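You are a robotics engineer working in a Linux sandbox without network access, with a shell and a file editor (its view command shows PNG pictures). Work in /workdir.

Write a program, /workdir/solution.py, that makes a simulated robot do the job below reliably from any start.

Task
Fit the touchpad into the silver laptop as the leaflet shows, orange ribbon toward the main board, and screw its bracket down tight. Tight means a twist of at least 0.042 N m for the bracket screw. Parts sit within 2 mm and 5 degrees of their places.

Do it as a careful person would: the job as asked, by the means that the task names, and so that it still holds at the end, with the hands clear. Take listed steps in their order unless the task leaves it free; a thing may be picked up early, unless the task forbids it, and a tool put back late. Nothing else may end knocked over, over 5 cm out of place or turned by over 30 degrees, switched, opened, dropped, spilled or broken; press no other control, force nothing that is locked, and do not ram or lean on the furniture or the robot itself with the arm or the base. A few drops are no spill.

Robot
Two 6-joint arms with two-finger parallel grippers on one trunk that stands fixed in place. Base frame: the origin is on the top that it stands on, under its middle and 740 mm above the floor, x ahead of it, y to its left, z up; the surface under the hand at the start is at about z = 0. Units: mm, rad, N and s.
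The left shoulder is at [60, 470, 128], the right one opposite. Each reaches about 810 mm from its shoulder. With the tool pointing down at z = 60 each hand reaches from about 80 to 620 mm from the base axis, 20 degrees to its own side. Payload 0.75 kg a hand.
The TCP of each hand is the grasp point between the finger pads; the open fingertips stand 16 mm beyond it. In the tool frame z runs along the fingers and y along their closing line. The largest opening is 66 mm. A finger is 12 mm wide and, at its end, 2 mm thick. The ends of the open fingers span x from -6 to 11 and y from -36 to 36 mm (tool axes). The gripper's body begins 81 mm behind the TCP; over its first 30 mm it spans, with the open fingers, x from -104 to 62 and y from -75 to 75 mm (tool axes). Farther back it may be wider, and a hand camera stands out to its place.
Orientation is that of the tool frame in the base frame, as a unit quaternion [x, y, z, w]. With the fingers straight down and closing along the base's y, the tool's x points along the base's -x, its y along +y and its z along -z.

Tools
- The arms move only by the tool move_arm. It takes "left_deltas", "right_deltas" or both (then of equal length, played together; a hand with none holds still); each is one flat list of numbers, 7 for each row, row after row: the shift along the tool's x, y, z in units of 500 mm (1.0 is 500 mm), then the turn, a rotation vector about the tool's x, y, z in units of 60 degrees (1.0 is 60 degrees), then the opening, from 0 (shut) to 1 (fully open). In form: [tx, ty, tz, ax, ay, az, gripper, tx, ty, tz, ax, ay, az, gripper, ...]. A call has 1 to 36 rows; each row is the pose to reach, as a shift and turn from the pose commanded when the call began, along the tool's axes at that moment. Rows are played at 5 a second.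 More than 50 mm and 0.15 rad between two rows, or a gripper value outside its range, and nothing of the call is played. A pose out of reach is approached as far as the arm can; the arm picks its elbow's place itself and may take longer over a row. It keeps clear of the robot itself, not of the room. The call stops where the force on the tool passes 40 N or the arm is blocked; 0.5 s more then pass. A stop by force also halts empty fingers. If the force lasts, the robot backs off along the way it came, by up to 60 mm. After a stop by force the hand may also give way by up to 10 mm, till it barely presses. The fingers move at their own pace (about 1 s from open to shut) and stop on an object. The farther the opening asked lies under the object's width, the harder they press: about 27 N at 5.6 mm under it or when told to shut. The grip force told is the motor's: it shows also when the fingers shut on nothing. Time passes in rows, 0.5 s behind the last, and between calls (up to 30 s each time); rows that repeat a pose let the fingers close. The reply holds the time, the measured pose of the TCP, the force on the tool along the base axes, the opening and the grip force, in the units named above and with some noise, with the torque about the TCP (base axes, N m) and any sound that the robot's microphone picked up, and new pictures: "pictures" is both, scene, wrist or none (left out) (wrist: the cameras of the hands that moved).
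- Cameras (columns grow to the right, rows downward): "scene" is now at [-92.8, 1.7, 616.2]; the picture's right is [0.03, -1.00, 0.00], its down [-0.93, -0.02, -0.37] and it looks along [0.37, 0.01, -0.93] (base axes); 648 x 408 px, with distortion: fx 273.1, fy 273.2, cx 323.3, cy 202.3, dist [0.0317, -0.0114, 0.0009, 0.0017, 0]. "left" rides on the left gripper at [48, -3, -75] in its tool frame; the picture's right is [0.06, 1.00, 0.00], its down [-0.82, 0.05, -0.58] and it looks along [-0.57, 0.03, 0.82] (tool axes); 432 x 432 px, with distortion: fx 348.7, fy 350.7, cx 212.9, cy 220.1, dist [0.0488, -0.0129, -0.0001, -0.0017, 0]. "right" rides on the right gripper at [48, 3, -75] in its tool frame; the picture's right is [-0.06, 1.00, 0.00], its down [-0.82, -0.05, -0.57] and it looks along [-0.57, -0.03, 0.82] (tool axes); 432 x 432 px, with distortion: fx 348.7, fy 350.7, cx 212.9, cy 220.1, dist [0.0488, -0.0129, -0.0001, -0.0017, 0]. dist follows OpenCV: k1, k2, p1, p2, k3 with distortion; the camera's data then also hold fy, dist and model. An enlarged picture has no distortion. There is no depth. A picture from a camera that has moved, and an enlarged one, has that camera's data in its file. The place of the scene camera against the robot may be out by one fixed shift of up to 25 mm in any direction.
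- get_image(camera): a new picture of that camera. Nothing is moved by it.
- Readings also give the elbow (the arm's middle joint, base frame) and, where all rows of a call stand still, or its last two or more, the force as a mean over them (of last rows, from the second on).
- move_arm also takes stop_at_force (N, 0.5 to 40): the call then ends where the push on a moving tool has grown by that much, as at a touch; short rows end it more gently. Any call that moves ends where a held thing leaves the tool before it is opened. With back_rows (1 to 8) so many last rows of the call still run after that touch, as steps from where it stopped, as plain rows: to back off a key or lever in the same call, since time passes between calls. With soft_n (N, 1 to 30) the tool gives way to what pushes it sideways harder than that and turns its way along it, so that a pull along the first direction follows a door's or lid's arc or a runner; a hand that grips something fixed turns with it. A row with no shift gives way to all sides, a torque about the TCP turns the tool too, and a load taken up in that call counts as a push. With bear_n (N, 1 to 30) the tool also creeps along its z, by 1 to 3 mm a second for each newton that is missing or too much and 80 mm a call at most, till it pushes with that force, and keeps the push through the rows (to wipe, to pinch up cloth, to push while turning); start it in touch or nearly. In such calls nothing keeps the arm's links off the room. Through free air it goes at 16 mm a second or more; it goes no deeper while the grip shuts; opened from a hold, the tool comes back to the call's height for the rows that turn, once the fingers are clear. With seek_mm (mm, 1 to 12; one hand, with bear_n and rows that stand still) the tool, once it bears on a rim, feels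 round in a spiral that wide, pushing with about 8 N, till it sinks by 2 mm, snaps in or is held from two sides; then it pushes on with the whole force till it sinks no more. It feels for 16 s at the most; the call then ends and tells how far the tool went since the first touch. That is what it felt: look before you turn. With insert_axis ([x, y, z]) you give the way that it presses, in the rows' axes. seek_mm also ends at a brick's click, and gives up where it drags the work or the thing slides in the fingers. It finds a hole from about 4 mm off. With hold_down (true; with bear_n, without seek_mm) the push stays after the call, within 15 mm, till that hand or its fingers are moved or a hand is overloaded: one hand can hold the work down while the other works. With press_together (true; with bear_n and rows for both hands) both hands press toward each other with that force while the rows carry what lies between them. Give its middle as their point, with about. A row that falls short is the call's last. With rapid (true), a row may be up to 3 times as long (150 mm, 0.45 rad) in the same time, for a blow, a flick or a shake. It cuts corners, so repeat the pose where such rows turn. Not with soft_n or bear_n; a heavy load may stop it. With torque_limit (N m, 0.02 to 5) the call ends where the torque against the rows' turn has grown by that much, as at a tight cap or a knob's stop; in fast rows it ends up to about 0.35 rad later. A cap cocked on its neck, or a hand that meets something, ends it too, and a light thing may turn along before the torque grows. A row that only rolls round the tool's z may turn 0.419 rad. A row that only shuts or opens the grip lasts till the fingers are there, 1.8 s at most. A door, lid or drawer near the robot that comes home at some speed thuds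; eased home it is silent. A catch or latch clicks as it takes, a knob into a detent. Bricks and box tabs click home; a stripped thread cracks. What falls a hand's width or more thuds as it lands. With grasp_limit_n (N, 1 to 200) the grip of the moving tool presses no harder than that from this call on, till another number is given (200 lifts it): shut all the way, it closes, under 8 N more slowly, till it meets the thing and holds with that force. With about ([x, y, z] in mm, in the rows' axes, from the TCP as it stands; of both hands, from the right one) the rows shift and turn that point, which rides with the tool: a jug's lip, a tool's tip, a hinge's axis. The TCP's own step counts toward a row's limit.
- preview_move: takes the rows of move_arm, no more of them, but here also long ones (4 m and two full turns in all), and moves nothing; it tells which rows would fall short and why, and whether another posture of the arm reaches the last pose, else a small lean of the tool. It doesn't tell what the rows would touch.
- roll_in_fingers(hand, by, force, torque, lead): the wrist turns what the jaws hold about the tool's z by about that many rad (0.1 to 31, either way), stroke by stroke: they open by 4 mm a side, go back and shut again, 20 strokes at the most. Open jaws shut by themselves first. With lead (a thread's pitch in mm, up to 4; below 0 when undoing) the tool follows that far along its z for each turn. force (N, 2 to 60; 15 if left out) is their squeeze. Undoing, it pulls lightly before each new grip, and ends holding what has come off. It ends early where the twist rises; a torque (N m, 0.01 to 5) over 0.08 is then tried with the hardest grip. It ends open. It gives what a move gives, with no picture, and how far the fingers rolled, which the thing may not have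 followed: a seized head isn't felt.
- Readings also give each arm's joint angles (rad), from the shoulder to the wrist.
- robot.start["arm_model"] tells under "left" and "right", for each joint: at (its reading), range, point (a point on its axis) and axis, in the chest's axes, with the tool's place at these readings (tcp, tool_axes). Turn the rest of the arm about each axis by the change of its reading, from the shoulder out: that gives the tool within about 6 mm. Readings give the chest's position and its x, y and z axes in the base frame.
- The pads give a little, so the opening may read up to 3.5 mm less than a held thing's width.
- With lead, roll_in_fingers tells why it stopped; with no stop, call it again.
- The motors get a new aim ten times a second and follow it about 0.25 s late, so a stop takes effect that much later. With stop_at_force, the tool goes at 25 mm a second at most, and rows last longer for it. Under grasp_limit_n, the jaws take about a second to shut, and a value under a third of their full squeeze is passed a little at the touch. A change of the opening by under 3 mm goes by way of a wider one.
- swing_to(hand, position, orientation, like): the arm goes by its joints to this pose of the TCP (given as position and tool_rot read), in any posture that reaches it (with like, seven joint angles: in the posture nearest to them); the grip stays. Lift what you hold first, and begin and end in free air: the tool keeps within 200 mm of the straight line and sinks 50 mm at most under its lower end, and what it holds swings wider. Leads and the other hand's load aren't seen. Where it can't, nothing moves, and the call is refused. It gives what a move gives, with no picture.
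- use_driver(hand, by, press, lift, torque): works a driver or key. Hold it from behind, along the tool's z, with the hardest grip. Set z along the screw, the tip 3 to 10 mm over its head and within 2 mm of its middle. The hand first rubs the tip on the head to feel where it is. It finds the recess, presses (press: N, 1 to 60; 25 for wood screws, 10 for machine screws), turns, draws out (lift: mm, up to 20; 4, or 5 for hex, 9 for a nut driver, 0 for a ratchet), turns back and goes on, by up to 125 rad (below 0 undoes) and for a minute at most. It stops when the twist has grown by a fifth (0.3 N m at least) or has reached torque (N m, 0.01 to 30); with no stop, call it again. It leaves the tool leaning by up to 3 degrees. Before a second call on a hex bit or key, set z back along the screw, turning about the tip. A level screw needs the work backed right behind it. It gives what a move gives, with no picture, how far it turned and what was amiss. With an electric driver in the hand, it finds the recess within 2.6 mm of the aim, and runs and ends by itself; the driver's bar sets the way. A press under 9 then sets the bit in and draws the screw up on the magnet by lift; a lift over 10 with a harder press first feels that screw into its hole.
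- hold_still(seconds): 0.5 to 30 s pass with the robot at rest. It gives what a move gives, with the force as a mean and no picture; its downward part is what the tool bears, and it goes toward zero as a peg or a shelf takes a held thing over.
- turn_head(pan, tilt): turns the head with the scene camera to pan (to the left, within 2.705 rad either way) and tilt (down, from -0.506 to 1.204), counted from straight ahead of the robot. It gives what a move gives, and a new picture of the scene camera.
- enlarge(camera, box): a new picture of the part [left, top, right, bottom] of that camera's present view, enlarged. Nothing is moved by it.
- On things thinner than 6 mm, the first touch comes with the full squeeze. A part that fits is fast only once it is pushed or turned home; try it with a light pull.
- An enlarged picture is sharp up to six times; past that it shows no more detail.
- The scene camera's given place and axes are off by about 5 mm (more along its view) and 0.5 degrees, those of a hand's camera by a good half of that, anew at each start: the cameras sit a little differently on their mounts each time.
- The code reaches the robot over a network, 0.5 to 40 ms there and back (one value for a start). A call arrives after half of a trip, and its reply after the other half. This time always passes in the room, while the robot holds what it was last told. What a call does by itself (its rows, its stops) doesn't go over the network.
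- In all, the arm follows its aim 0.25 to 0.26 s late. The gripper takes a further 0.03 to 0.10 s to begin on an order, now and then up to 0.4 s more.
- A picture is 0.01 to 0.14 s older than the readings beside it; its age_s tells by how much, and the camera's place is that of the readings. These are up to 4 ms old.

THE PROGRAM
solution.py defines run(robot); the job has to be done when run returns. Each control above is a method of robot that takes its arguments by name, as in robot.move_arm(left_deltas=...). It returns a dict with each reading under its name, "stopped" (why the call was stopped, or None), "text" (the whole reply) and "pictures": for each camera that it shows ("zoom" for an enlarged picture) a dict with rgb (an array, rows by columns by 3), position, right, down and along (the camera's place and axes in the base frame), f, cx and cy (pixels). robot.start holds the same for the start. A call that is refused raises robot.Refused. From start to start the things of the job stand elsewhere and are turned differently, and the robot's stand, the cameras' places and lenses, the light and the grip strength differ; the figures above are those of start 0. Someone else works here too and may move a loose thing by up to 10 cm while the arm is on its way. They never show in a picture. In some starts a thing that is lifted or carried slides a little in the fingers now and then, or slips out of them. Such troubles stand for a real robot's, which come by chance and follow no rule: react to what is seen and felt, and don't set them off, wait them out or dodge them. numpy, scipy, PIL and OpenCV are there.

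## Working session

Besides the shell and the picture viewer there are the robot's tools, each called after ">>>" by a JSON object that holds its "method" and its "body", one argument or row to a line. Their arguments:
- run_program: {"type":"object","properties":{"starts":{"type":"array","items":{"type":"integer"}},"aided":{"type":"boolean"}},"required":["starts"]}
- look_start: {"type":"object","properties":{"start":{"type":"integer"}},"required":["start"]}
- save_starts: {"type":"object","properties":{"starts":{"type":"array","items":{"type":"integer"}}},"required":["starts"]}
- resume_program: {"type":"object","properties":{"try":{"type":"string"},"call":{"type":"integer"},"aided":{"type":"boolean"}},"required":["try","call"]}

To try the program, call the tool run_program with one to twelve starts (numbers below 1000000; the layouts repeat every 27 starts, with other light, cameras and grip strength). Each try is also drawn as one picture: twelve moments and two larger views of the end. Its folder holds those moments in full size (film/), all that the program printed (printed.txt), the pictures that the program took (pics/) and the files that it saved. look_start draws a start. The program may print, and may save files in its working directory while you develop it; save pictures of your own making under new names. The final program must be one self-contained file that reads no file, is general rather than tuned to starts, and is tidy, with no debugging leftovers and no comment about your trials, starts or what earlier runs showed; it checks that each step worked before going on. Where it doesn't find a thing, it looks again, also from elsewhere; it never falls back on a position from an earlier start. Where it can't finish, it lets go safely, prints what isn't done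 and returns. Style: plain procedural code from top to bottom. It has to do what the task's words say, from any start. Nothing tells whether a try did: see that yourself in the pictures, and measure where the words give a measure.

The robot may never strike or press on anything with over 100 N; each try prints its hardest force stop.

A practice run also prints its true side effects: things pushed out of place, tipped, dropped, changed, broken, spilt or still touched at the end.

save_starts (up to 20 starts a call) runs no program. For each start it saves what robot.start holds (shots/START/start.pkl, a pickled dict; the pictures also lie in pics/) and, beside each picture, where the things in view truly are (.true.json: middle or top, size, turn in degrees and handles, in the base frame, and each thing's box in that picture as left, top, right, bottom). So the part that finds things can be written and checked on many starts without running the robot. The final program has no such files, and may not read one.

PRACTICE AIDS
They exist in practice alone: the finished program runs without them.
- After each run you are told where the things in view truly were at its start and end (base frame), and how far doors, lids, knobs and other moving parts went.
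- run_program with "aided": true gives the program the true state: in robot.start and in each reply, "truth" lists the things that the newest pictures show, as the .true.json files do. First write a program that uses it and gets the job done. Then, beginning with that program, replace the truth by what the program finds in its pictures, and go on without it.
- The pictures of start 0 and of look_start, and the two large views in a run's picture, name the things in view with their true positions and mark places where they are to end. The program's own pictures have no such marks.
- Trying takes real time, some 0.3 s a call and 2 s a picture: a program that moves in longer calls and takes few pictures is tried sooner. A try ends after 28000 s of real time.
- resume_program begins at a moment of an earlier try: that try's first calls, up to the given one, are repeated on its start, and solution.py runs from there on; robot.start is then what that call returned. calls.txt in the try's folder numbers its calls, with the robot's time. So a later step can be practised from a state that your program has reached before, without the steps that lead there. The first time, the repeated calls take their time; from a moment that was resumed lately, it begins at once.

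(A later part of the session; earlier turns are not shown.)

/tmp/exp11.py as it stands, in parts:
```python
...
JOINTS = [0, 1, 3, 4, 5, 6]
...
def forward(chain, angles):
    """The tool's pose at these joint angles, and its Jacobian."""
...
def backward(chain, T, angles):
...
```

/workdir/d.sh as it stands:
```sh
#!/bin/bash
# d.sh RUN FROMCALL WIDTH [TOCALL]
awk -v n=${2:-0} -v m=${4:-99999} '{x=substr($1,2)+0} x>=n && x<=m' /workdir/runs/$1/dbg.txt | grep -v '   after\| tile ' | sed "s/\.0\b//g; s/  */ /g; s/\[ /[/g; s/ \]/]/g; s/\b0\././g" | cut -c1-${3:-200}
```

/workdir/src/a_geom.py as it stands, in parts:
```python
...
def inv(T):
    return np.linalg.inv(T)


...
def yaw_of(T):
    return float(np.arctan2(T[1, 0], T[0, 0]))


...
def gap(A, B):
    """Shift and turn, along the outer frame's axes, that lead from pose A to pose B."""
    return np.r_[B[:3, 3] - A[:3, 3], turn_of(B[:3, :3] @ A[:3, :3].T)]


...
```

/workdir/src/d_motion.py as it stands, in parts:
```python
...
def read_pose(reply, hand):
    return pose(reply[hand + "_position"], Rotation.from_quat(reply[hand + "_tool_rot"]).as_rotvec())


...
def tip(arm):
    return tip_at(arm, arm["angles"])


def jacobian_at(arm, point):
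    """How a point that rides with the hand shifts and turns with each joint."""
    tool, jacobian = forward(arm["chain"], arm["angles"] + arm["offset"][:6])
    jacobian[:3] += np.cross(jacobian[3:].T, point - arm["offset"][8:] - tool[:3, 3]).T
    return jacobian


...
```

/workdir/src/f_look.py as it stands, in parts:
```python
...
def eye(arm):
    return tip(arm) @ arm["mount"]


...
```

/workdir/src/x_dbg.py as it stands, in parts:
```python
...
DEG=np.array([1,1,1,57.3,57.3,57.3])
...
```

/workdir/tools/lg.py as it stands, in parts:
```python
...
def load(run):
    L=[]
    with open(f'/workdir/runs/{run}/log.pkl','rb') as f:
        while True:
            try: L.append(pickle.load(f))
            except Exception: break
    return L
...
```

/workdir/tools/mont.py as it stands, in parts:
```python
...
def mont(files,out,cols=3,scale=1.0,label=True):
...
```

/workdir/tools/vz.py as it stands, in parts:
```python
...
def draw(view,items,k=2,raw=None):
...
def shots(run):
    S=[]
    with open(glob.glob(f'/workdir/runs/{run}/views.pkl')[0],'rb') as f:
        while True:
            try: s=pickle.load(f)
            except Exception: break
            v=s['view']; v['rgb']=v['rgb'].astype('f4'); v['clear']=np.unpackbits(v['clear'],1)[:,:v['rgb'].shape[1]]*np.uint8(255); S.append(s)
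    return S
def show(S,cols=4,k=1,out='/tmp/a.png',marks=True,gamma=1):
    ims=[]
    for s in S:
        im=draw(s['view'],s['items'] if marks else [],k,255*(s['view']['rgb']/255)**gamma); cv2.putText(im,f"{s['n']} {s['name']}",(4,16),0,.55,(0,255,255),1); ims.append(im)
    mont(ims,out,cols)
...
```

```bash
cd /workdir; for r in 034_start0 034_start12; do ./d.sh $r 0 130 | grep 'STEP set\|TROUBLE\|STOP\|PLACED\|STARTED\|rolled\|STROKE\|held' | uniq -f2 | head -50; done
```

```text
[54 50s] PLACED touchpad [.18 .07 .08 .28 .07 -.05] touchpad:[139, 30, 11] y-90 t0 laptop:[208, 30, 10] y-90 t0
[90 81s] PLACED bracket [.43 .04 -.17 .18 -.07 -.04] bracket:[139, 30, 18] y-90 t0 laptop:[208, 30, 10] y-90 t0
[108 100s] STEP set screw 1 133
[127 133s] held [.69 .01 -3.16]
[140 172s] TROUBLE set screw 1 the hand felt nothing firm under it
[142 172s] held [.69 .01 -3.16]
[160 225s] rolled [-.68 -.72 -3.01] .68 [-.2 -4.1 5.2] 5.9 2.8
[164 227s] STARTED True screw:[125, 87, 17] y101 t0 laptop:[208, 29, 10] y-90 t0
[164 227s] STEP set screw 2 304
[201 283s] held [-.37 .01 -3.]
[208 302s] rolled [-.09 -.11 -2.74] .09 [1. .4 3.3] 5.9 2.8
[212 304s] STARTED True screw:[153, -29, 17] y105 t0 laptop:[208, 29, 10] y-90 t0
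[212 304s] STEP set screw 3 405
[253 361s] held [.05 -. -2.98]
[262 387s] rolled [-.98 -1.19 -3.81] .29 [-2. -10.4 -2.3] 5.9 2.8
[266 389s] STARTED True screw:[153, 87, 17] y96 t0 laptop:[208, 29, 10] y-90 t0
[266 389s] STEP set screw 4 499
[303 445s] held [1.34 .01 -3.19]
[311 469s] rolled [-.52 -1.21 -3.12] 1.35 [.2 -.8 5.8] 5.9 2.79
[315 472s] STARTED True screw:[125, -30, 17] y83 t0 laptop:[208, 29, 10] y-90 t0
[339 521s] STROKE (-58, -14.05) 6.5 [.3 -1.8 -2.77] [-.2 1.6 -.5] 2.79 False screw:[125, 86, 16] y-19 t0 screw:[153, 86, 17] y96 t
[350 552s] STROKE (-58, -14.05) 6.05 [2.12 -1.18 -3.35] [.7 1.5 2.4] 2.8 False screw:[125, 86, 16] y71 t0 screw:[153, 86, 17] y96 
[356 568s] STROKE (-58, -14.05) 5.61 [-1.2 -.41 -2.39] [.8 8.5 5.9] 2.8 False screw:[125, 86, 16] y-173 t0 screw:[153, 86, 17] y96
[361 580s] STROKE (-58, -14.05) 5.16 [-.49 -2.66 -3.62] [-2.8 -17.7 -3.7] 2.79 False screw:[125, 86, 15] y-107 t0 screw:[153, 86, 
[366 592s] STROKE (-58, -14.05) 4.72 [-1.99 .75 -1.89] [.1 1.3 3.6] 2.79 False screw:[125, 86, 15] y-51 t0 screw:[153, 86, 17] y96
[371 604s] STROKE (-58, -14.05) 4.27 [-.97 .24 -3.01] [-1.2 -3.1 2.5] 2.79 False screw:[125, 86, 14] y-16 t0 screw:[153, 86, 17] y
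[376 616s] STROKE (-58, -14.05) 3.83 [-.82 .54 -3.33] [-1.5 -14.7 -2.3] 2.8 False screw:[125, 86, 14] y69 t0 screw:[153, 86, 17] y
[381 626s] STOP ['stopped in row 6 (right hand): the torque grew by the amount asked; the commanded pose is now the measured one']
[381 626s] STROKE (-58, -14.05) 3.8 [.92 .91 -2.86] [-2.5 -15.1 -6.6] -1.52 True screw:[125, 86, 14] y40 t0 screw:[153, 86, 17] y9
[386 631s] TROUBLE run down screw 2 the screwdriver was not seen in the fingers
[395 652s] STROKE (58, 14.05) 6.5 [.94 -.49 -2.48] [.9 3. 6.6] 2.79 False screw:[153, -30, 16] y-77 t0 screw:[125, -30, 17] y83 t0
[400 663s] STROKE (58, 14.05) 6.05 [-1.45 -2.3 -4.33] [.8 4.3 8.8] 2.79 False screw:[153, -30, 16] y-25 t0 screw:[125, -30, 17] y8
[405 674s] STROKE (58, 14.05) 5.61 [-1.71 -1.3 -2.49] [1. .9 9.3] 2.79 False screw:[153, -29, 16] y16 t0 screw:[125, -30, 17] y83 
[414 697s] STROKE (58, 14.05) 5.16 [-.07 .4 -3.75] [1.4 6.2 9.9] 2.8 False screw:[153, -29, 15] y64 t0 screw:[125, -30, 17] y83 t0
[419 708s] STROKE (58, 14.05) 4.72 [-.1 -1.41 -2.66] [-1. -2.3 6.7] 2.79 False screw:[153, -29, 15] y148 t0 screw:[125, -30, 17] y
[424 720s] STROKE (58, 14.05) 4.27 [-1.06 -1.26 -2.56] [-.2 2. 8.4] 2.79 False screw:[153, -29, 14] y-146 t0 screw:[125, -30, 17] 
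[430 735s] STOP ['stopped in row 10 (right hand): the torque grew by the amount asked; the commanded pose is now the measured one'
[430 735s] STROKE (58, 14.05) 3.83 [3.23 -.25 -3.23] [-.3 -4.6 -.8] .19 True screw:[153, -29, 14] y33 t0 screw:[125, -30, 17] y83 
[443 763s] STROKE (-58, 14.05) 6.5 [-1.58 .42 -.47] [-3. -11. -3.3] 2.79 False screw:[125, 86, 14] y41 t0 screw:[153, 87, 17] y78 
[448 775s] STROKE (-58, 14.05) 6.05 [-.64 .35 -1.14] [.4 2.1 -.1] 2.79 False screw:[125, 86, 14] y41 t0 screw:[153, 87, 17] y-27 t
[459 804s] STROKE (-58, 14.05) 5.61 [-.62 .52 -1.11] [-.2 -.4 -.7] 2.79 False screw:[125, 87, 14] y41 t0 screw:[153, 87, 17] y-173
[462 809s] TROUBLE run down screw 3 the screw was not seen under the bit
[481 856s] STROKE (-58, 14.05) 5.16 [.61 1.34 -4.4] [3.1 16.1 2.] 2.79 False screw:[125, 87, 14] y41 t0 screw:[153, 87, 17] y-173 
[490 880s] STROKE (-58, 14.05) 4.72 [-1.89 .47 -.89] [-2. -8.2 -2.7] 2.79 False screw:[125, 87, 14] y41 t0 screw:[153, 87, 17] y-1
[513 946s] TROUBLE run down screw 3 the bit did not go into the screw's head
[543 1027s] STROKE (-58, 14.05) 4.27 [-.06 .17 -4.09] [-.2 2.2 .] 2.79 False screw:[125, 87, 14] y41 t0 screw:[153, 87, 17] y-172 
[546 1032s] TROUBLE run down screw 3 the screwdriver was not seen in the fingers
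[70 59s] PLACED touchpad [.31 -.14 -.18 .13 .01 .03] touchpad:[139, 30, 11] y-90 t0 laptop:[208, 30, 10] y-90 t0
[94 84s] PLACED bracket [.45 -.2 .63 .03 .01 .22] bracket:[139, 30, 18] y-90 t0 laptop:[208, 30, 10] y-90 t0
[112 102s] STEP set screw 1 136
[148 150s] held [.46 -. -3.26]
[164 198s] rolled [.42 -1.02 -3.] .22 [.9 7.3 8.] 5.8 2.79
[168 200s] STARTED True screw:[125, 86, 17] y111 t0 laptop:[209, 29, 10] y-90 t0
[168 200s] STEP set screw 2 270
[198 246s] held [.32 -. -3.27]
[205 267s] rolled [.24 .61 -3.31] .1 [-.1 -.8 .9] 5.8 2.8
[209 269s] STARTED True screw:[156, -30, 17] y91 t0 laptop:[210, 28, 10] y-89 t0
[209 269s] STEP set screw 3 370
[267 337s] held [-.18 . -3.34]
[280 374s] rolled [-.78 -.21 -3.3] .29 [-2.4 -11.7 .7] 6.1 2.8
[284 376s] STARTED True screw:[155, 85, 17] y92 t0 laptop:[210, 28, 10] y-89 t0
[284 376s] STEP set screw 4 499
[299 384s] TROUBLE set screw 4 the screw rack lies where the arm can't take it
```

```bash
cd /workdir; ./d.sh 034_start0 116 100 212 | grep 'tap\|pinch\|held\|hole' | cut -d' ' -f1,3- | paste - - | cut -c1-170;  ./d.sh 034_start0 315 130 366 | cut -d' ' -f1,3- | grep -v 'locate screwdriver 1' | sed 's/ @.*//'
```

```text
[116 tap .5 [.05 .57 -.45] 8.2 11.7 .49	[117 tap 1.95 [-.08 .29 -.47] 7.9 11.4 .35
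[118 tap -1.5 [.3 -.2 1.01] 0 3 .51	[120 pinch 5.9 [-.67 .02 .01]
[127 held [.69 .01 -3.16]	[127 locate hole .72 .88 [.28 -1.18 -. . -. -.] @ [117.63 94.74 14.6]
[128 tap -4.5 [.13 -2.16 -1.72] 0 2.3 .67	[129 tap .5 [-.28 2.11 5.71] .6 2.9 .71
[130 tap -4.21 [-.53 .38 6.68] 0 1.2 .35	[131 tap -5.18 [-.15 -.19 3.34] 0 2.1 .5
[132 tap -1.84 [.07 .63 3.97] 0 2.1 .58	[133 tap -2.47 [-.7 .18 3.77] 0 2.1 .44
[134 tap -2.27 [-.36 -.37 1.14] .8 3.1 .52	[135 tap .36 [-.35 1.05 3.27] .8 3.1 .6
[136 tap -1.77 [.19 .46 2.04] .4 2.7 .67	[137 tap -.54 [-.05 1.04 3.08] .2 2.5 .61
[138 tap -1.58 [.07 -.04 1.92] .4 2.7 .62	[139 tap -.42 [-.15 -.07 .32] 0 1.7 .54
[140 tap 1.18 [.1 .75 -.86] 0 1.8 .7	[142 held [.69 .01 -3.16]
[142 locate hole .77 1 [.01 -1.36 . . -. -.] @ [117.36 94.56 14.6]	[143 tap -4.5 [-.32 -.93 -1.83] 0 3.9 .73
[144 tap .5 [-.24 .25 1.72] 0 2.3 .41	[145 tap -.22 [-.32 -.66 1.23] 0 2.6 .54
[146 tap .27 [.01 1.02 1.46] 0 2.2 .55	[147 tap .04 [-.61 -.35 2.53] 0 2.2 .5
[148 tap -1.03 [-.26 1.09 4.27] 0 2.7 .62	[149 tap -2.77 [-.35 -.24 1.31] 0 2.4 .6
[150 tap .19 [-.13 .24 -.56] 0 3 .65	[151 tap 2.06 [.28 -.04 .13] 0 3.3 .71
[152 tap 1.37 [-.22 .69 -.66] 0 1.7 .7	[153 tap 2.16 [.09 -.16 -.61] 0 1.5 .71
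[154 tap 2.11 [-.14 -.2 -1.9] 2.3 6.2 .62	[155 tap 3.4 [-.03 1.44 -1.76] 1.5 5.4 .63
[156 tap 1.6 [.33 -.24 -.27] .1 4 .65	[157 tap 1.6 [.18 .42 -.07] 1 4.9 .54
[158 tap 1.6 [-.89 -.37 -2.42] 2.7 6.6 .6	[173 tap -4.5 [.67 -.67 3.77] 0 3.9 .3
[174 tap .5 [.51 -.39 -.32] 0 3.6 .21	[175 tap 1.82 [-.03 .42 -.55] 9.9 13.8 .14
[176 tap 2.05 [.09 -.35 -.61] 12.8 16.7 .14	[177 tap -1.5 [.43 .56 1.22] 0 3.5 .05
[189 pinch 5.7 [-.69 -.37 -1.72]	[194 pinch 5.9 [.09 .19 -.03]
[201 held [-.37 .01 -3.]	[201 locate hole .8 .96 [.41 -.47 .01 -. -. -.] @ [146.22 -20.46 14.61]
[202 tap -4.5 [-.06 -.23 4.82] 0 3 .23	[203 tap .5 [-.01 -.36 -1.2] .3 3.3 .2
[204 tap 2.7 [-.3 -.29 -1.68] 4.8 7.8 .21	[205 tap 3.18 [-.22 .74 -1.86] 5.9 8.9 .35
[206 tap 1.6 [-.77 .33 -1.09] 0 2.2 .33	
[315 locate screw .6 .96 [-.36 .32 -.01 -. . .]
[315 STARTED True screw:[125, -30, 17] y83 t0 laptop:[208, 29, 10] y-90 t0
[315 STEP run down screw 1 606
[318 grasp screwdriver's stand [317.41 -276.27 92.] 1.5 0
[322 locate screwdriver's stand .62 .76 [2.19 .5 12.7 .13 -.4 -.]
[323 locate screwdriver .85 1 [.3 -2.2 -9.32 -.34 -.11 -.]
[325 locate screwdriver .59 .97 [1.12 .42 -.51 .66 .5 -.]
[327 grab screwdriver 17.7 [-1.25 .02 -52.82 -.02 .58 .05]
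[333 bit [-.19 -.78 82.91] .62
[333 locate screw .29 .7 [1.48 -4.43 -. -. -. .]
[334 tap -4.5 [-1.63 5.33 7.64] 0 2.1 .29
[335 tap .5 [.41 -5.74 -.35] 6 8.1 1.12
[336 tap 1.85 [.3 -4.04 -.44] 5.3 7.4 1.01
[337 tap 1.6 [.55 -1.4 -.99] 6.3 8.4 .88
[338 tap 1.6 [.86 -.42 -.78] .6 2.7 .87
[339 STROKE (-58, -14.05) 6.5 [.3 -1.8 -2.77] [-.2 1.6 -.5] 2.79 False screw:[125, 86, 16] y-19 t0 screw:[153, 86, 17] y96 t
[342 bit [-2.74 .21 82.68] 1.31
[342 locate screw .79 1 [-1.29 -3.69 . -. -. .]
[343 tap 1.6 [1.73 -2.23 -.38] 4.2 6.3 1.44
[344 tap 1.6 [.75 -.68 -.43] 7.5 9.6 1.8
[345 tap 1.6 [-.08 -.2 -.54] 4.5 6.6 1.72
[346 tap 1.6 [-.02 -.42 -.55] 7.2 9.3 1.64
[347 tap 1.6 [-.83 -1.07 .45] 1.4 3.5 1.48
[348 tap 1.6 [-.62 -.37 -.64] 6.3 8.4 1.86
[349 tap 1.6 [.13 .69 -1.54] 5.3 7.4 1.78
[350 STROKE (-58, -14.05) 6.05 [2.12 -1.18 -3.35] [.7 1.5 2.4] 2.8 False screw:[125, 86, 16] y71 t0 screw:[153, 86, 17] y96 
[353 bit [-.82 -1.55 82.44] 1.02
[353 locate screw .53 1 [-.81 -3.26 . . . -.]
[354 tap 1.6 [-.06 1.21 -.58] 1 3.1 1
[355 tap 1.6 [.73 .6 -.73] 7.2 9.3 1.14
[356 STROKE (-58, -14.05) 5.61 [-1.2 -.41 -2.39] [.8 8.5 5.9] 2.8 False screw:[125, 86, 16] y-173 t0 screw:[153, 86, 17] y96
[359 bit [-1.07 -1.36 81.91] .92
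[359 locate screw .59 1 [-1.06 -3.42 . -. -. .]
[360 tap 1.6 [-.76 .42 -1.46] 7.6 9.7 1.01
[361 STROKE (-58, -14.05) 5.16 [-.49 -2.66 -3.62] [-2.8 -17.7 -3.7] 2.79 False screw:[125, 86, 15] y-107 t0 screw:[153, 86, 
[364 bit [1.29 -1.27 81.45] 1.52
[364 locate screw .46 1 [-1.05 -3.43 . -. -. .]
[365 tap 1.6 [-1.03 1.06 -1.46] 8.3 10.4 1.49
[366 STROKE (-58, -14.05) 4.72 [-1.99 .75 -1.89] [.1 1.3 3.6] 2.79 False screw:[125, 86, 15] y-51 t0 screw:[153, 86, 17] y96
```

```bash
cd /workdir; python3 - <<E
from tools.vz import *
L=load('034_start0')
for i in list(range(125,141))+list(range(143,150)):
    l=L[i]
    if l['what']!='move_arm': continue
    A=L[i+1]['arms']['right']; qa=backward(A['chain'],A['aim'],A['angles'])
    if i==125 or 'q0' not in dir(): q0=qa; print(np.round(A['lag'].T*1000,1)); J=jacobian_at(A,tip(A)[:3,3]); print('Jz',J[2].round(),'dq/dz',inv(J)[:,2]*1000)
    print(l['n'],'aim',np.round((qa-q0)*1000)[:5],'lag',np.round((qa-A['angles'])*1000)[:5],'z',tip(A)[2,3].round(1),'tau',np.round(forward(A['chain'],A['angles'])[1].T@np.r_[np.array(l['right_wrist_force'])/1000,l['right_moment']],2)[:5])
E
```

```text
[[-1.6 -5.4  2.1 13.5 -4.6 -6.1]
 [ 1.6  9.8  6.8  2.3  2.4  2.6]]
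Jz [   0. -489. -283.   -1.   -0.    0.] dq/dz [-0.    -1.191 -1.478  0.005  2.669 -0.017]
125 aim [0. 0. 0. 0. 0.] lag [-0.  4. -4. 12. -2.] z 36.8 tau [-0.19  0.73  2.94  0.01  1.79]
126 aim [  66.  309. -552.   -5.  240.] lag [ 3. -1. -0. 11. -2.] z 33.2 tau [0.16 2.22 3.99 0.07 2.82]
128 aim [  65.  278. -451.   -3.  176.] lag [ 1. -8.  5. 12. -5.] z 17.9 tau [ 0.43 -1.97 -2.87  0.02 -1.65]
129 aim [  65.  277. -453.   -2.  169.] lag [  1.  -4.  18.  10. -14.] z 25.3 tau [-0.22 -1.69 -1.42 -0.2  -0.41]
130 aim [  65.  275. -457.   -2.  179.] lag [  1.  -7.  18.  10. -17.] z 26.3 tau [-0.11 -0.25  0.46 -0.1   0.69]
131 aim [  65.  275. -457.   -3.  179.] lag [ 1. -6.  6. 11. -4.] z 23.0 tau [ 0.1  -1.63 -2.21 -0.07 -1.21]
132 aim [  65.  277. -452.   -4.  172.] lag [  1.  -4.  14.  11. -11.] z 23.6 tau [-0.32 -1.32 -1.46 -0.17 -0.61]
133 aim [  65.  277. -451.   -4.  172.] lag [  0.  -4.  14.  10. -12.] z 23.4 tau [ 0.12 -1.45 -1.83  0.   -0.91]
134 aim [  65.  278. -450.   -5.  171.] lag [ 0. -4.  6. 10. -5.] z 20.8 tau [ 0.21 -2.06 -2.23 -0.04 -0.98]
135 aim [  65.  279. -446.   -6.  165.] lag [ -0.  -4.  21.  10. -17.] z 22.9 tau [-0.02 -1.58 -0.89 -0.06  0.06]
136 aim [  65.  279. -448.   -7.  168.] lag [  0.  -4.  14.  11. -10.] z 21.7 tau [-0.34 -1.81 -2.03 -0.24 -0.92]
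137 aim [  65.  280. -445.   -6.  166.] lag [  0.  -4.  22.   9. -16.] z 22.7 tau [-0.09 -1.26 -0.78 -0.06  0.01]
138 aim [  65.  280. -445.   -7.  168.] lag [  0.  -5.  19.  11. -15.] z 21.6 tau [ 0.08 -1.64 -1.57 -0.06 -0.56]
139 aim [  65.  281. -443.   -7.  165.] lag [  0.  -3.  15.   9. -12.] z 20.0 tau [ 0.04 -0.93 -0.79 -0.08 -0.18]
140 aim [  65.  282. -440.   -7.  160.] lag [ 0. -3. 15. 10. -8.] z 18.8 tau [-0.13 -1.07 -1.03 -0.1  -0.35]
143 aim [  65.  279. -452.   -3.  177.] lag [  1. -14.  17.  12. -11.] z 17.8 tau [-0.17 -3.06 -3.84 -0.18 -2.05]
144 aim [  65.  277. -454.   -4.  176.] lag [ 1. -9. 14.  9. -9.] z 21.4 tau [ 0.24 -1.75 -2.29 -0.01 -1.23]
145 aim [  65.  277. -453.   -5.  176.] lag [  0.  -8.  11.  10. -10.] z 20.9 tau [-0.11 -1.46 -1.16 -0.15 -0.26]
146 aim [  65.  278. -452.   -5.  173.] lag [ 1. -7. 13. 10. -7.] z 21.1 tau [-0.1  -1.52 -1.87 -0.13 -0.91]
147 aim [  65.  279. -451.   -6.  173.] lag [ -0.  -4.  13.  10. -13.] z 22.2 tau [-0.31 -0.98 -0.39 -0.15  0.26]
148 aim [  65.  279. -451.   -7.  172.] lag [ -0.  -5.  20.  10. -15.] z 23.9 tau [ 0.54 -1.49 -1.2   0.12 -0.27]
149 aim [  65.  278. -452.   -7.  176.] lag [-0. -5.  8. 10. -5.] z 21.0 tau [ 0.18 -1.68 -1.94 -0.02 -0.93]
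```

```bash
cd /workdir; python3 - <<E
from tools.vz import *
def data(run,a,b):
    L=load(run); D=[]
    for i in range(a,b):
        l=L[i]
        if l['what']!='move_arm' or 'right_deltas' not in l['kw']: continue
        A=L[i+1]['arms']['right']; qa=backward(A['chain'],A['aim'],A['angles']); T,J=forward(A['chain'],A['angles'])
        D.append(np.r_[(qa-A['angles'])*1000,A['angles']*1000,gap(T,A['aim']),l['right_wrist_force'],l['right_moment']])
    return np.array(D)
for run,a,b in (('028_start0',139,194),('034_start0',128,159)):
    D=data(run,a,b); print(run,len(D),'lag sd',D[:,:6].std(0))
    print(np.corrcoef(np.c_[D[:,[0,1,2,3,4]],D[:,18:24]].T).round(2)[:5])
    X=np.c_[D[:,[1,2]],np.ones(len(D))]; c=np.linalg.lstsq(X,D[:,4],rcond=None)[0]; print('lag5~',c,(D[:,4]-X@c).std())
    X=np.c_[D[:,[1,2,4]],np.ones(len(D))]
    for k in (19,20,21): c=np.linalg.lstsq(X,D[:,k],rcond=None)[0]; print('F',k,c,D[:,k].std(),(D[:,k]-X@c).std())
D=data('034_start0',128,159); print(D[:,[1,2,4,19,20,21]].round(2))
E
```

```text
028_start0 53 lag sd [ 2.348 10.92   5.447  1.652  4.375  1.226]
[[ 1.    0.4   0.18 -0.33 -0.14  0.02 -0.12  0.41 -0.22  0.3   0.09]
 [ 0.4   1.   -0.2  -0.37  0.05 -0.49 -0.55  0.66 -0.11  0.28 -0.08]
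 [ 0.18 -0.2   1.   -0.13 -0.64  0.35  0.28  0.18 -0.27  0.21 -0.05]
 [-0.33 -0.37 -0.13  1.    0.   -0.02  0.06 -0.38  0.21 -0.69  0.34]
 [-0.14  0.05 -0.64  0.    1.    0.2   0.28  0.11 -0.02  0.03 -0.04]]
lag5~ [-0.033 -0.528 -3.03 ] 3.3380531058014538
F 19 [-0.406  1.162  1.594 -2.715] 9.756166820469804 5.937606506222565
F 20 [0.134 0.23  0.215 1.224] 1.9231237938259447 1.101979288154296
F 21 [-0.003 -0.019 -0.016 -0.056] 0.1890108406933539 0.17133743337997295
034_start0 30 lag sd [0.69  3.05  6.431 1.215 5.019 1.088]
[[ 1.   -0.02 -0.42  0.51  0.32 -0.16 -0.23 -0.52  0.37 -0.41  0.21]
 [-0.02  1.   -0.32 -0.08  0.3  -0.57 -0.73 -0.1   0.62  0.18  0.11]
 [-0.42 -0.32  1.   -0.6  -0.93  0.13  0.18  0.43 -0.5   0.42  0.07]
 [ 0.51 -0.08 -0.6   1.    0.45  0.    0.07 -0.56  0.13 -0.6  -0.31]
 [ 0.32  0.3  -0.93  0.45  1.   -0.01 -0.1  -0.32  0.52 -0.28 -0.01]]
lag5~ [-0.002 -0.727 -0.205] 1.8289253386332434
F 19 [-1.283  0.333  0.53  -2.848] 5.193868179561998 3.380918722262825
F 20 [0.022 0.226 0.17  1.558] 1.485369389149454 1.302922801775231
F 21 [ 0.018  0.     0.008 -0.023] 0.10907489781491125 0.07658442072054948
[[ -8.36   5.12  -5.36   9.5    2.3   -0.24]
 [ -4.07  17.93 -13.59   3.     2.9   -0.21]
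 [ -6.5   18.   -16.55  -2.5    1.2   -0.19]
 [ -6.11   6.06  -4.14   7.1    2.1   -0.21]
 [ -4.3   13.54 -10.66   4.2    2.1   -0.24]
 [ -4.43  13.86 -12.29   5.8    2.1   -0.25]
 [ -3.69   6.06  -5.26   6.1    3.1   -0.24]
 [ -4.    20.76 -17.38   0.8    3.1   -0.22]
 [ -4.2   14.28  -9.91   5.7    2.7   -0.24]
 [ -4.01  21.76 -15.78   1.1    2.5   -0.23]
 [ -4.53  18.65 -14.68   4.     2.7   -0.24]
 [ -3.48  15.46 -11.61   1.9    1.7   -0.2 ]
 [ -2.54  14.96  -7.81   2.7    1.8   -0.2 ]
 [  2.6   -9.09   4.78 -14.2   -1.1    0.2 ]
 [-14.37  16.55 -11.04  11.5    3.9   -0.25]
 [ -8.81  13.59  -9.13   7.2    2.3   -0.21]
 [ -7.81  10.61  -9.73   2.4    2.6   -0.22]
 [ -7.31  13.47  -7.     5.8    2.2   -0.26]
 [ -4.5   13.34 -12.89  -0.2    2.2   -0.22]
 [ -5.18  20.34 -15.08   2.7    2.7   -0.25]
 [ -4.91   8.34  -4.77   5.6    2.4   -0.19]
 [ -3.     6.43  -1.57   5.6    3.    -0.21]
 [ -1.97  12.66 -10.42   4.     3.3   -0.25]
 [ -1.4    9.51  -3.81  -4.2    1.7    0.11]
 [ -4.04  18.31 -15.77  -1.5    1.5   -0.2 ]
 [ -3.35  14.59 -12.13  -2.2    6.2   -0.24]
 [ -6.28  24.1  -15.25   2.2    5.4   -0.22]
 [  1.25  10.3   -6.78  -6.8    4.     0.05]
 [ -2.88  20.55 -14.47  -6.6    4.9   -0.06]
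 [ -1.89  12.35  -8.43   1.7    6.6   -0.19]]
```

```bash
cd /workdir; python3 - <<E
from tools.vz import *
A=shots('034_start0'); S=[]
idx=[i for i,s in enumerate(A) if s['name']=='rolled']
rows=[[],[],[],[]]
for i in idx:
    h=max(k for k in range(i) if A[k]['name']=='hole'); p=max(k for k in range(h) if A[k]['name']=='in')
    for r,k in zip(rows,(p,h-1,i-1,i)): r.append(A[k])
ims=[]
for r in zip(*rows):
  for s in r:
    im=draw(s['view'],s['items'],1,255*(s['view']['rgb']/255)**.5)[160:380,130:330].copy(); cv2.putText(im,f"{s['n']} {s['name']}",(4,16),0,.55,(0,255,255),1); ims.append(im)
mont(ims,'/tmp/a.png',8)
E
```

```text
(no output)
```

View /tmp/a.png

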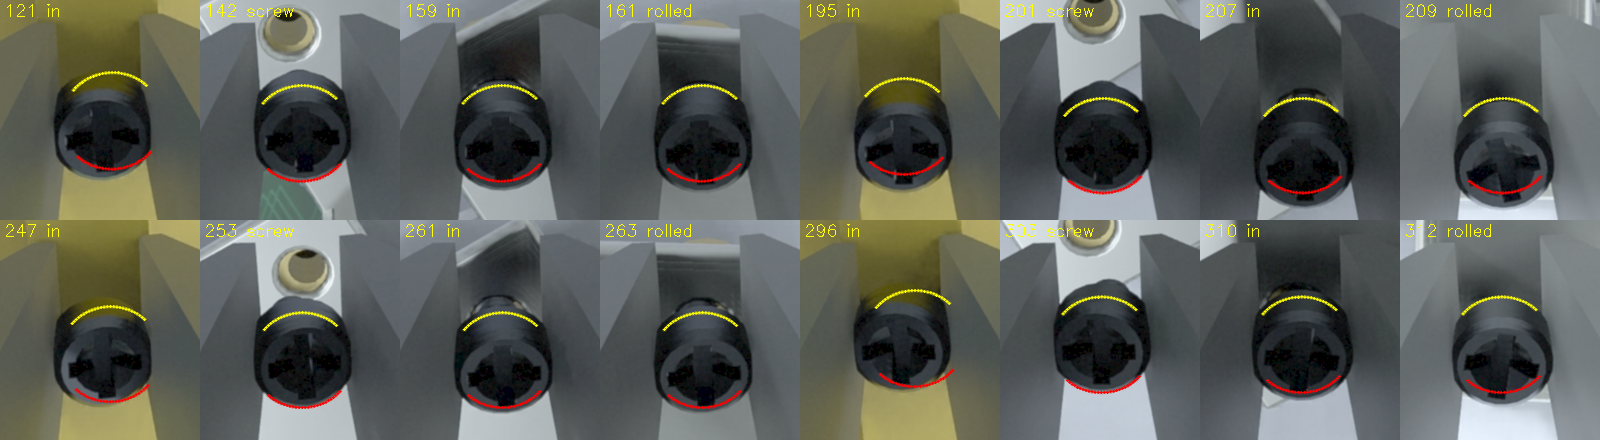

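```bash
cd /workdir; python3 - <<E
from tools.vz import *
for run in ('034_start0','034_start12','033_start0'):
    L=load(run)
    for h in ('left','right'):
        G=[]
        for i in range(1,len(L)-1):
            if L[i]['what']=='zoom '+h and L[i-1]['what']=='move_arm':
                G.append(gap(np.eye(4),inv(tip(L[i]['arms'][h]))@tip(dict(L[i]['arms'][h],angles=L[i+1]['arms'][h]['angles'])))*DEG)
        G=np.array(G); print(run,h,len(G),np.median(G,0).round(2),(1.48*np.median(abs(G-np.median(G,0)),0)).round(2),G.std(0).round(2))
p=L[0]['pictures']['right']; print({k:v for k,v in p.items() if k!='rgb'}); print([l for l in L if l['what']=='zoom right'][0].keys())
E
```

```text
034_start0 left 15 [-0.42 -0.19 -0.03  0.14 -0.03 -0.01] [0.15 0.2  0.17 0.03 0.04 0.03] [0.17 0.16 0.19 0.03 0.04 0.04]
034_start0 right 61 [ 0.95  0.73 -0.11  0.06 -0.1  -0.04] [0.22 0.26 0.25 0.05 0.04 0.05] [0.46 0.68 0.28 0.04 0.04 0.05]
034_start12 left 15 [-0.51 -0.7   0.03  0.08  0.04 -0.02] [0.21 0.11 0.14 0.02 0.04 0.03] [0.16 0.15 0.14 0.02 0.04 0.04]
034_start12 right 28 [ 1.1   0.57  0.    0.04 -0.12  0.03] [0.55 0.46 0.14 0.02 0.07 0.03] [0.86 0.58 0.13 0.03 0.05 0.03]
033_start0 left 15 [-0.37 -0.14  0.02  0.15 -0.03 -0.  ] [0.16 0.14 0.05 0.04 0.03 0.03] [0.13 0.13 0.08 0.03 0.03 0.03]
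033_start0 right 6 [ 0.8  -0.62 -0.04  0.01 -0.16  0.01] [0.2  0.23 0.08 0.02 0.02 0.06] [0.19 0.17 0.08 0.03 0.02 0.04]
{'position': array([ 257. , -178.1,  364.1]), 'right': array([ 0.058,  0.998, -0.012]), 'down': array([ 0.823, -0.041,  0.567]), 'along': array([ 0.566, -0.043, -0.823]), 'f': 348.7, 'cx': 212.9, 'cy': 220.1, 'fy': 350.7, 'dist': array([ 0.049, -0.013, -0.   , -0.002,  0.   ]), 'model': 'radial', 'age_s': 0.043}
dict_keys(['stopped', 'text', '1.02 times; it has an f, cx and cy of its own', 'truth', 'pictures', 'what', 'kw', 'tag', 'state', 'n', 'arms', 'holds', 'job', 'real'])
```

```bash
cd /workdir; python3 - <<E
from tools.vz import *
for run in ('034_start0','034_start12'):
    L=load(run); h='right'
    G=[];X=[]
    for i in range(1,len(L)-1):
        if L[i]['what']=='zoom '+h and L[i-1]['what']=='move_arm':
            A=L[i]['arms'][h]; T=tip(A)
            g=gap(np.eye(4),inv(T)@tip(dict(A,angles=L[i+1]['arms'][h]['angles'])))*DEG
            f=gap(np.eye(4),inv(forward(A['chain'],A['angles'])[0])@read_pose(L[i-1],h))*DEG
            G.append(g); X.append(np.c_[np.eye(3),T[:3,:3].T])
            if len(G)<16: print(L[i]['n'],T[:3,3].round(),round(yaw_of(T)*57.3),A['angles'][5].round(1),g.round(2),f[:3].round(2))
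    G=np.array(G); X=np.vstack(X); c=np.linalg.lstsq(X,G[:,:3].ravel(),rcond=1e-1)[0]; print(c,(G[:,:3].ravel()-X@c).reshape(-1,3).std(0))
E
```

```text
102 [130.  19. 126.] -90 -0.1 [ 0.57 -0.48 -0.14 -0.02 -0.15 -0.04] [0.04 0.01 0.01]
105 [140. -66.  29.] -90 -0.3 [ 0.83 -0.77 -0.17  0.01 -0.17  0.02] [ 0.01  0.02 -0.02]
108 [132.   5.  55.] -90 -0.3 [ 0.45 -0.62 -0.24 -0.01 -0.14  0.03] [-0.    0.02  0.  ]
112 [  -4. -182.   86.] -78 -0.1 [ 0.83 -0.77 -0.42  0.01 -0.22  0.02] [ 0.02  0.   -0.03]
114 [  -4. -181.   26.] -78 -0.1 [ 1.04 -0.33 -0.11 -0.   -0.13 -0.04] [-0.02 -0.    0.02]
121 [  -6. -179.   13.] -78 -0.1 [ 1.1  -0.77 -0.29  0.06 -0.14 -0.03] [ 0.01  0.02 -0.  ]
127 [118.  95.  33.] 65 -2.9 [ 1.34  1.03 -0.29  0.08 -0.08  0.  ] [ 0.01 -0.01  0.01]
142 [117.  95.  33.] 64 -2.9 [ 0.78  0.99 -0.29  0.1  -0.15 -0.01] [ 0.04 -0.01 -0.01]
159 [116.  93.  15.] 64 -2.9 [ 1.08  0.59 -0.15  0.09 -0.08 -0.06] [ 0.   -0.01 -0.02]
161 [116.  93.  15.] 99 2.8 [ 0.49  0.95 -0.06  0.1  -0.06 -0.01] [-0.02  0.    0.01]
164 [116.  94.  26.] 99 2.8 [ 0.24  0.74 -0.19  0.06 -0.11 -0.01] [0.05 0.02 0.  ]
170 [   4. -211.   86.] -78 -0.1 [ 0.74 -0.44 -0.03  0.02 -0.15 -0.07] [ 0.01  0.03 -0.03]
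172 [   3. -212.   25.] -78 -0.1 [ 1.21 -0.55 -0.06  0.03 -0.13  0.01] [ 0.01 -0.    0.01]
190 [   3. -209.   15.] -78 -0.1 [ 0.81 -0.51 -0.19 -0.   -0.14 -0.01] [ 0.01 -0.02  0.01]
195 [   2. -210.   14.] -78 -0.1 [ 0.8  -0.41 -0.42  0.04 -0.16 -0.06] [ 0.03 -0.02 -0.02]
[ 0.63   0.131 -0.047  0.744 -0.091  0.048] [0.434 0.213 0.281]
106 [157.  18. 122.] -90 -0.2 [ 1.39  0.8   0.15  0.04 -0.13  0.04] [-0.02  0.01  0.01]
109 [165. -67.  29.] -90 -0.1 [ 1.51  0.55  0.17  0.06 -0.07  0.02] [-0.03  0.01  0.01]
112 [156.   6.  54.] -90 -0.1 [ 1.47  0.42 -0.02  0.05 -0.12  0.07] [ 0.   -0.01  0.01]
118 [ 126. -270.   84.] -109 0.2 [ 1.2   0.41 -0.17  0.02 -0.13 -0.  ] [0.02 0.01 0.02]
120 [ 128. -271.   26.] -109 0.2 [ 1.09  0.52  0.01  0.03 -0.19 -0.01] [ 0.   -0.02  0.01]
141 [ 127. -267.   14.] -108 0.2 [ 1.19  0.58 -0.06 -0.05 -0.16  0.04] [-0.   -0.04  0.04]
148 [144.  96.  34.] 62 -2.7 [-0.13  1.96 -0.04  0.08 -0.01  0.01] [ 0.    0.01 -0.  ]
163 [142.  94.  17.] 63 -2.7 [-0.47  1.69  0.1   0.05 -0.04 -0.02] [-0.05  0.03 -0.  ]
165 [144.  94.  16.] 108 2.8 [-0.79  0.93  0.09  0.03 -0.06 -0.01] [-0.01  0.01 -0.01]
168 [141.  95.  27.] 108 2.8 [-0.68  1.1  -0.11  0.08 -0.06  0.01] [0.03 0.02 0.01]
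174 [ 139. -239.   83.] -109 0.2 [ 1.05  0.23 -0.11  0.03 -0.16  0.04] [ 0.02  0.01 -0.  ]
176 [ 142. -237.   26.] -109 0.1 [ 1.41  0.29 -0.2   0.04 -0.13  0.05] [ 0.02  0.03 -0.01]
183 [ 138. -237.   14.] -108 0.2 [ 1.22  0.42 -0.26 -0.   -0.14  0.05] [-0.03 -0.    0.05]
192 [ 139. -237.   14.] -108 0.1 [ 1.43  0.22 -0.01  0.05 -0.13  0.02] [0.02 0.01 0.01]
198 [170. -18.  35.] 57 -2.7 [-0.25  1.66  0.23  0.08 -0.05  0.07] [0.02 0.   0.02]
[ 0.433  1.033  0.011  0.353 -0.974 -0.01 ] [0.126 0.151 0.131]
```

```bash
cd /workdir; python3 - <<E
from tools.vz import *
for run in ('034_start0','034_start12'):
    L=load(run); h='right'; R=[];C=[]
    for i in range(1,len(L)-1):
        A=L[i]['arms'][h]
        if L[i]['what']=='move_arm':
            F=forward(A['chain'],np.array(L[i][h+'_joint angles'])[JOINTS])[0]
            R.append(np.r_[L[i]['t'],gap(F,read_pose(L[i],h))*DEG,np.array(L[i]['chest position'])-(0,0,128)])
            if L[i+1]['what']=='zoom '+h and i+2<len(L):
                T=forward(A['chain'],L[i+2]['arms'][h]['angles'])[0]
                C.append((L[i]['t'],gap(read_pose(L[i],h),T)[:3],T[:3,:3],L[i]['n']))
    R=np.array(R)
    for c in np.array_split(R,8): print(c[0,0],c.mean(0)[1:].round(2),c.std(0)[1:].round(2))
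    X=np.vstack([np.c_[np.eye(3),c[2]] for c in C]); y=np.concatenate([c[1] for c in C]); k=np.linalg.lstsq(X,y,rcond=.1)[0]; r=(y-X@k).reshape(-1,3); print(k)
    print(' '.join('%d:%.1f,%.1f,%.1f'%(c[3],*x) for c,x in zip(C,r)))
E
```

```text
0.8 [ 0.07  0.01 -0.02  0.   -0.03  0.02  0.   -0.2   0.  ] [0.22 0.17 0.18 0.06 0.05 0.05 0.   0.   0.  ]
87.2 [-0.04  0.02  0.05 -0.02  0.   -0.    0.   -0.2   0.  ] [0.3  0.22 0.29 0.07 0.06 0.06 0.   0.   0.  ]
236.3 [ 0.03 -0.1   0.05 -0.02 -0.01 -0.    0.   -0.2   0.  ] [0.23 0.24 0.23 0.06 0.05 0.06 0.   0.   0.  ]
339.0 [ 0.03 -0.03  0.12 -0.    0.   -0.    0.   -0.2   0.  ] [0.21 0.23 0.24 0.06 0.06 0.07 0.   0.   0.  ]
435.7 [-0.    0.03  0.03 -0.01 -0.    0.01  0.   -0.2   0.  ] [0.29 0.19 0.33 0.07 0.07 0.06 0.   0.   0.  ]
596.9 [ 0.08  0.    0.18  0.01 -0.03 -0.    0.   -0.2   0.  ] [0.33 0.21 0.34 0.08 0.06 0.06 0.   0.   0.  ]
739.0 [-0.01  0.04  0.06  0.01 -0.01  0.01  0.   -0.2   0.  ] [0.36 0.2  0.38 0.08 0.06 0.07 0.   0.   0.  ]
888.4 [ 0.05  0.03  0.01 -0.01 -0.   -0.    0.   -0.2   0.  ] [0.35 0.19 0.37 0.07 0.07 0.06 0.   0.   0.  ]
[ 0.729 -0.068  0.055  0.674  0.188 -0.043]
101:-0.0,0.2,0.1 104:0.2,-0.1,0.0 107:0.0,0.3,0.1 111:0.2,0.1,0.3 113:-0.2,-0.2,0.0 120:0.2,-0.2,0.2 126:0.4,0.3,0.2 141:0.1,-0.2,0.2 158:-0.1,0.2,0.0 160:0.1,0.1,-0.0 163:-0.1,-0.3,0.1 169:-0.1,0.1,-0.1 171:0.0,-0.3,-0.0 189:-0.1,0.0,0.1 194:-0.2,0.0,0.3 200:-0.1,0.1,-0.3 206:-0.2,0.1,-0.3 208:0.1,0.1,-0.1 211:0.0,0.2,0.1 217:-0.0,0.1,0.2 219:0.1,0.0,0.2 231:0.1,0.2,-0.1 246:0.2,0.1,0.3 252:0.2,0.1,0.1 260:-0.1,0.3,0.0 262:-0.0,0.2,-0.2 265:0.0,0.1,-0.2 271:0.2,-0.1,-0.1 273:-0.1,-0.1,0.1 295:0.1,-0.0,0.1 302:0.2,0.0,-0.2 309:-0.1,0.1,-0.3 311:-0.2,0.1,0.2 314:-0.4,-0.0,-0.0 321:-0.1,0.2,-0.3 324:0.1,0.2,-0.2 332:-0.3,-1.6,-0.9 341:-0.1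,-0.0,-0.0 352:0.1,0.1,0.3 358:-0.1,0.2,-0.0 363:-0.1,-0.2,0.1 368:0.1,0.2,0.4 373:0.2,0.2,-0.3 378:0.1,0.0,0.3 385:-0.0,0.0,0.1 388:-0.1,0.1,-0.3 397:0.2,0.2,-0.1 402:-0.0,-0.0,0.3 407:0.2,0.0,-0.1 416:0.2,0.2,-0.0 421:0.1,0.1,-0.2 426:-0.2,0.1,0.1 435:-0.5,-1.9,-0.4 445:0.1,-0.0,-0.4 450:-0.3,0.2,0.3 461:0.1,0.1,-0.1 465:-0.1,0.3,0.2 483:-0.0,0.2,0.7 492:0.0,0.2,-0.0 516:0.0,-0.4,-0.2 545:0.2,-0.2,-0.0
0.7 [ 0.04 -0.09  0.01 -0.    0.02  0.01  0.   -0.1   0.  ] [0.19 0.11 0.14 0.03 0.04 0.04 0.   0.   0.  ]
46.7 [-0.21  0.19  0.1   0.08  0.04  0.04  0.   -0.1   0.  ] [0.16 0.16 0.15 0.03 0.02 0.04 0.   0.   0.  ]
79.9 [-0.06  0.11 -0.02  0.01 -0.01  0.04  0.   -0.1   0.  ] [0.22 0.31 0.25 0.08 0.05 0.09 0.   0.   0.  ]
128.6 [-0.15 -0.06 -0.05 -0.02 -0.    0.    0.   -0.1   0.  ] [0.27 0.29 0.31 0.07 0.05 0.07 0.   0.   0.  ]
185.4 [ 0.01 -0.09 -0.07 -0.02  0.    0.01  0.   -0.1   0.  ] [0.25 0.25 0.19 0.06 0.05 0.08 0.   0.   0.  ]
235.4 [ 0.02 -0.03  0.1   0.01 -0.01  0.01  0.   -0.1   0.  ] [0.25 0.3  0.31 0.08 0.04 0.07 0.   0.   0.  ]
298.5 [ 0.05  0.06 -0.01  0.03 -0.01 -0.    0.   -0.1   0.  ] [0.15 0.28 0.2  0.08 0.07 0.07 0.   0.   0.  ]
319.1 [-0.01 -0.03  0.07  0.01  0.    0.01  0.   -0.1   0.  ] [0.26 0.27 0.3  0.07 0.05 0.07 0.   0.   0.  ]
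[ 0.348 -0.975 -0.012  0.517  1.015  0.011]
105:-0.1,0.0,-0.1 108:0.1,-0.1,-0.1 111:0.3,-0.1,0.1 117:0.0,0.1,0.2 119:-0.1,0.2,0.0 140:-0.2,0.1,0.1 147:0.2,0.0,0.0 162:-0.2,-0.1,-0.1 164:-0.1,-0.2,-0.1 167:0.0,-0.1,0.1 173:0.2,0.1,0.2 175:0.1,-0.2,0.2 182:-0.0,-0.0,0.3 191:0.1,-0.2,0.0 197:-0.2,0.0,-0.2 203:0.2,-0.2,-0.1 205:0.0,-0.0,-0.2 208:0.0,0.1,-0.3 213:-0.2,-0.1,0.0 215:-0.1,0.2,-0.1 229:-0.1,0.2,-0.1 247:-0.0,-0.2,0.1 252:-0.1,-0.0,-0.1 259:0.1,0.1,-0.1 266:-0.2,0.4,0.0 278:0.2,-0.0,0.0 280:0.0,-0.0,0.0 283:-0.0,0.1,-0.2
```

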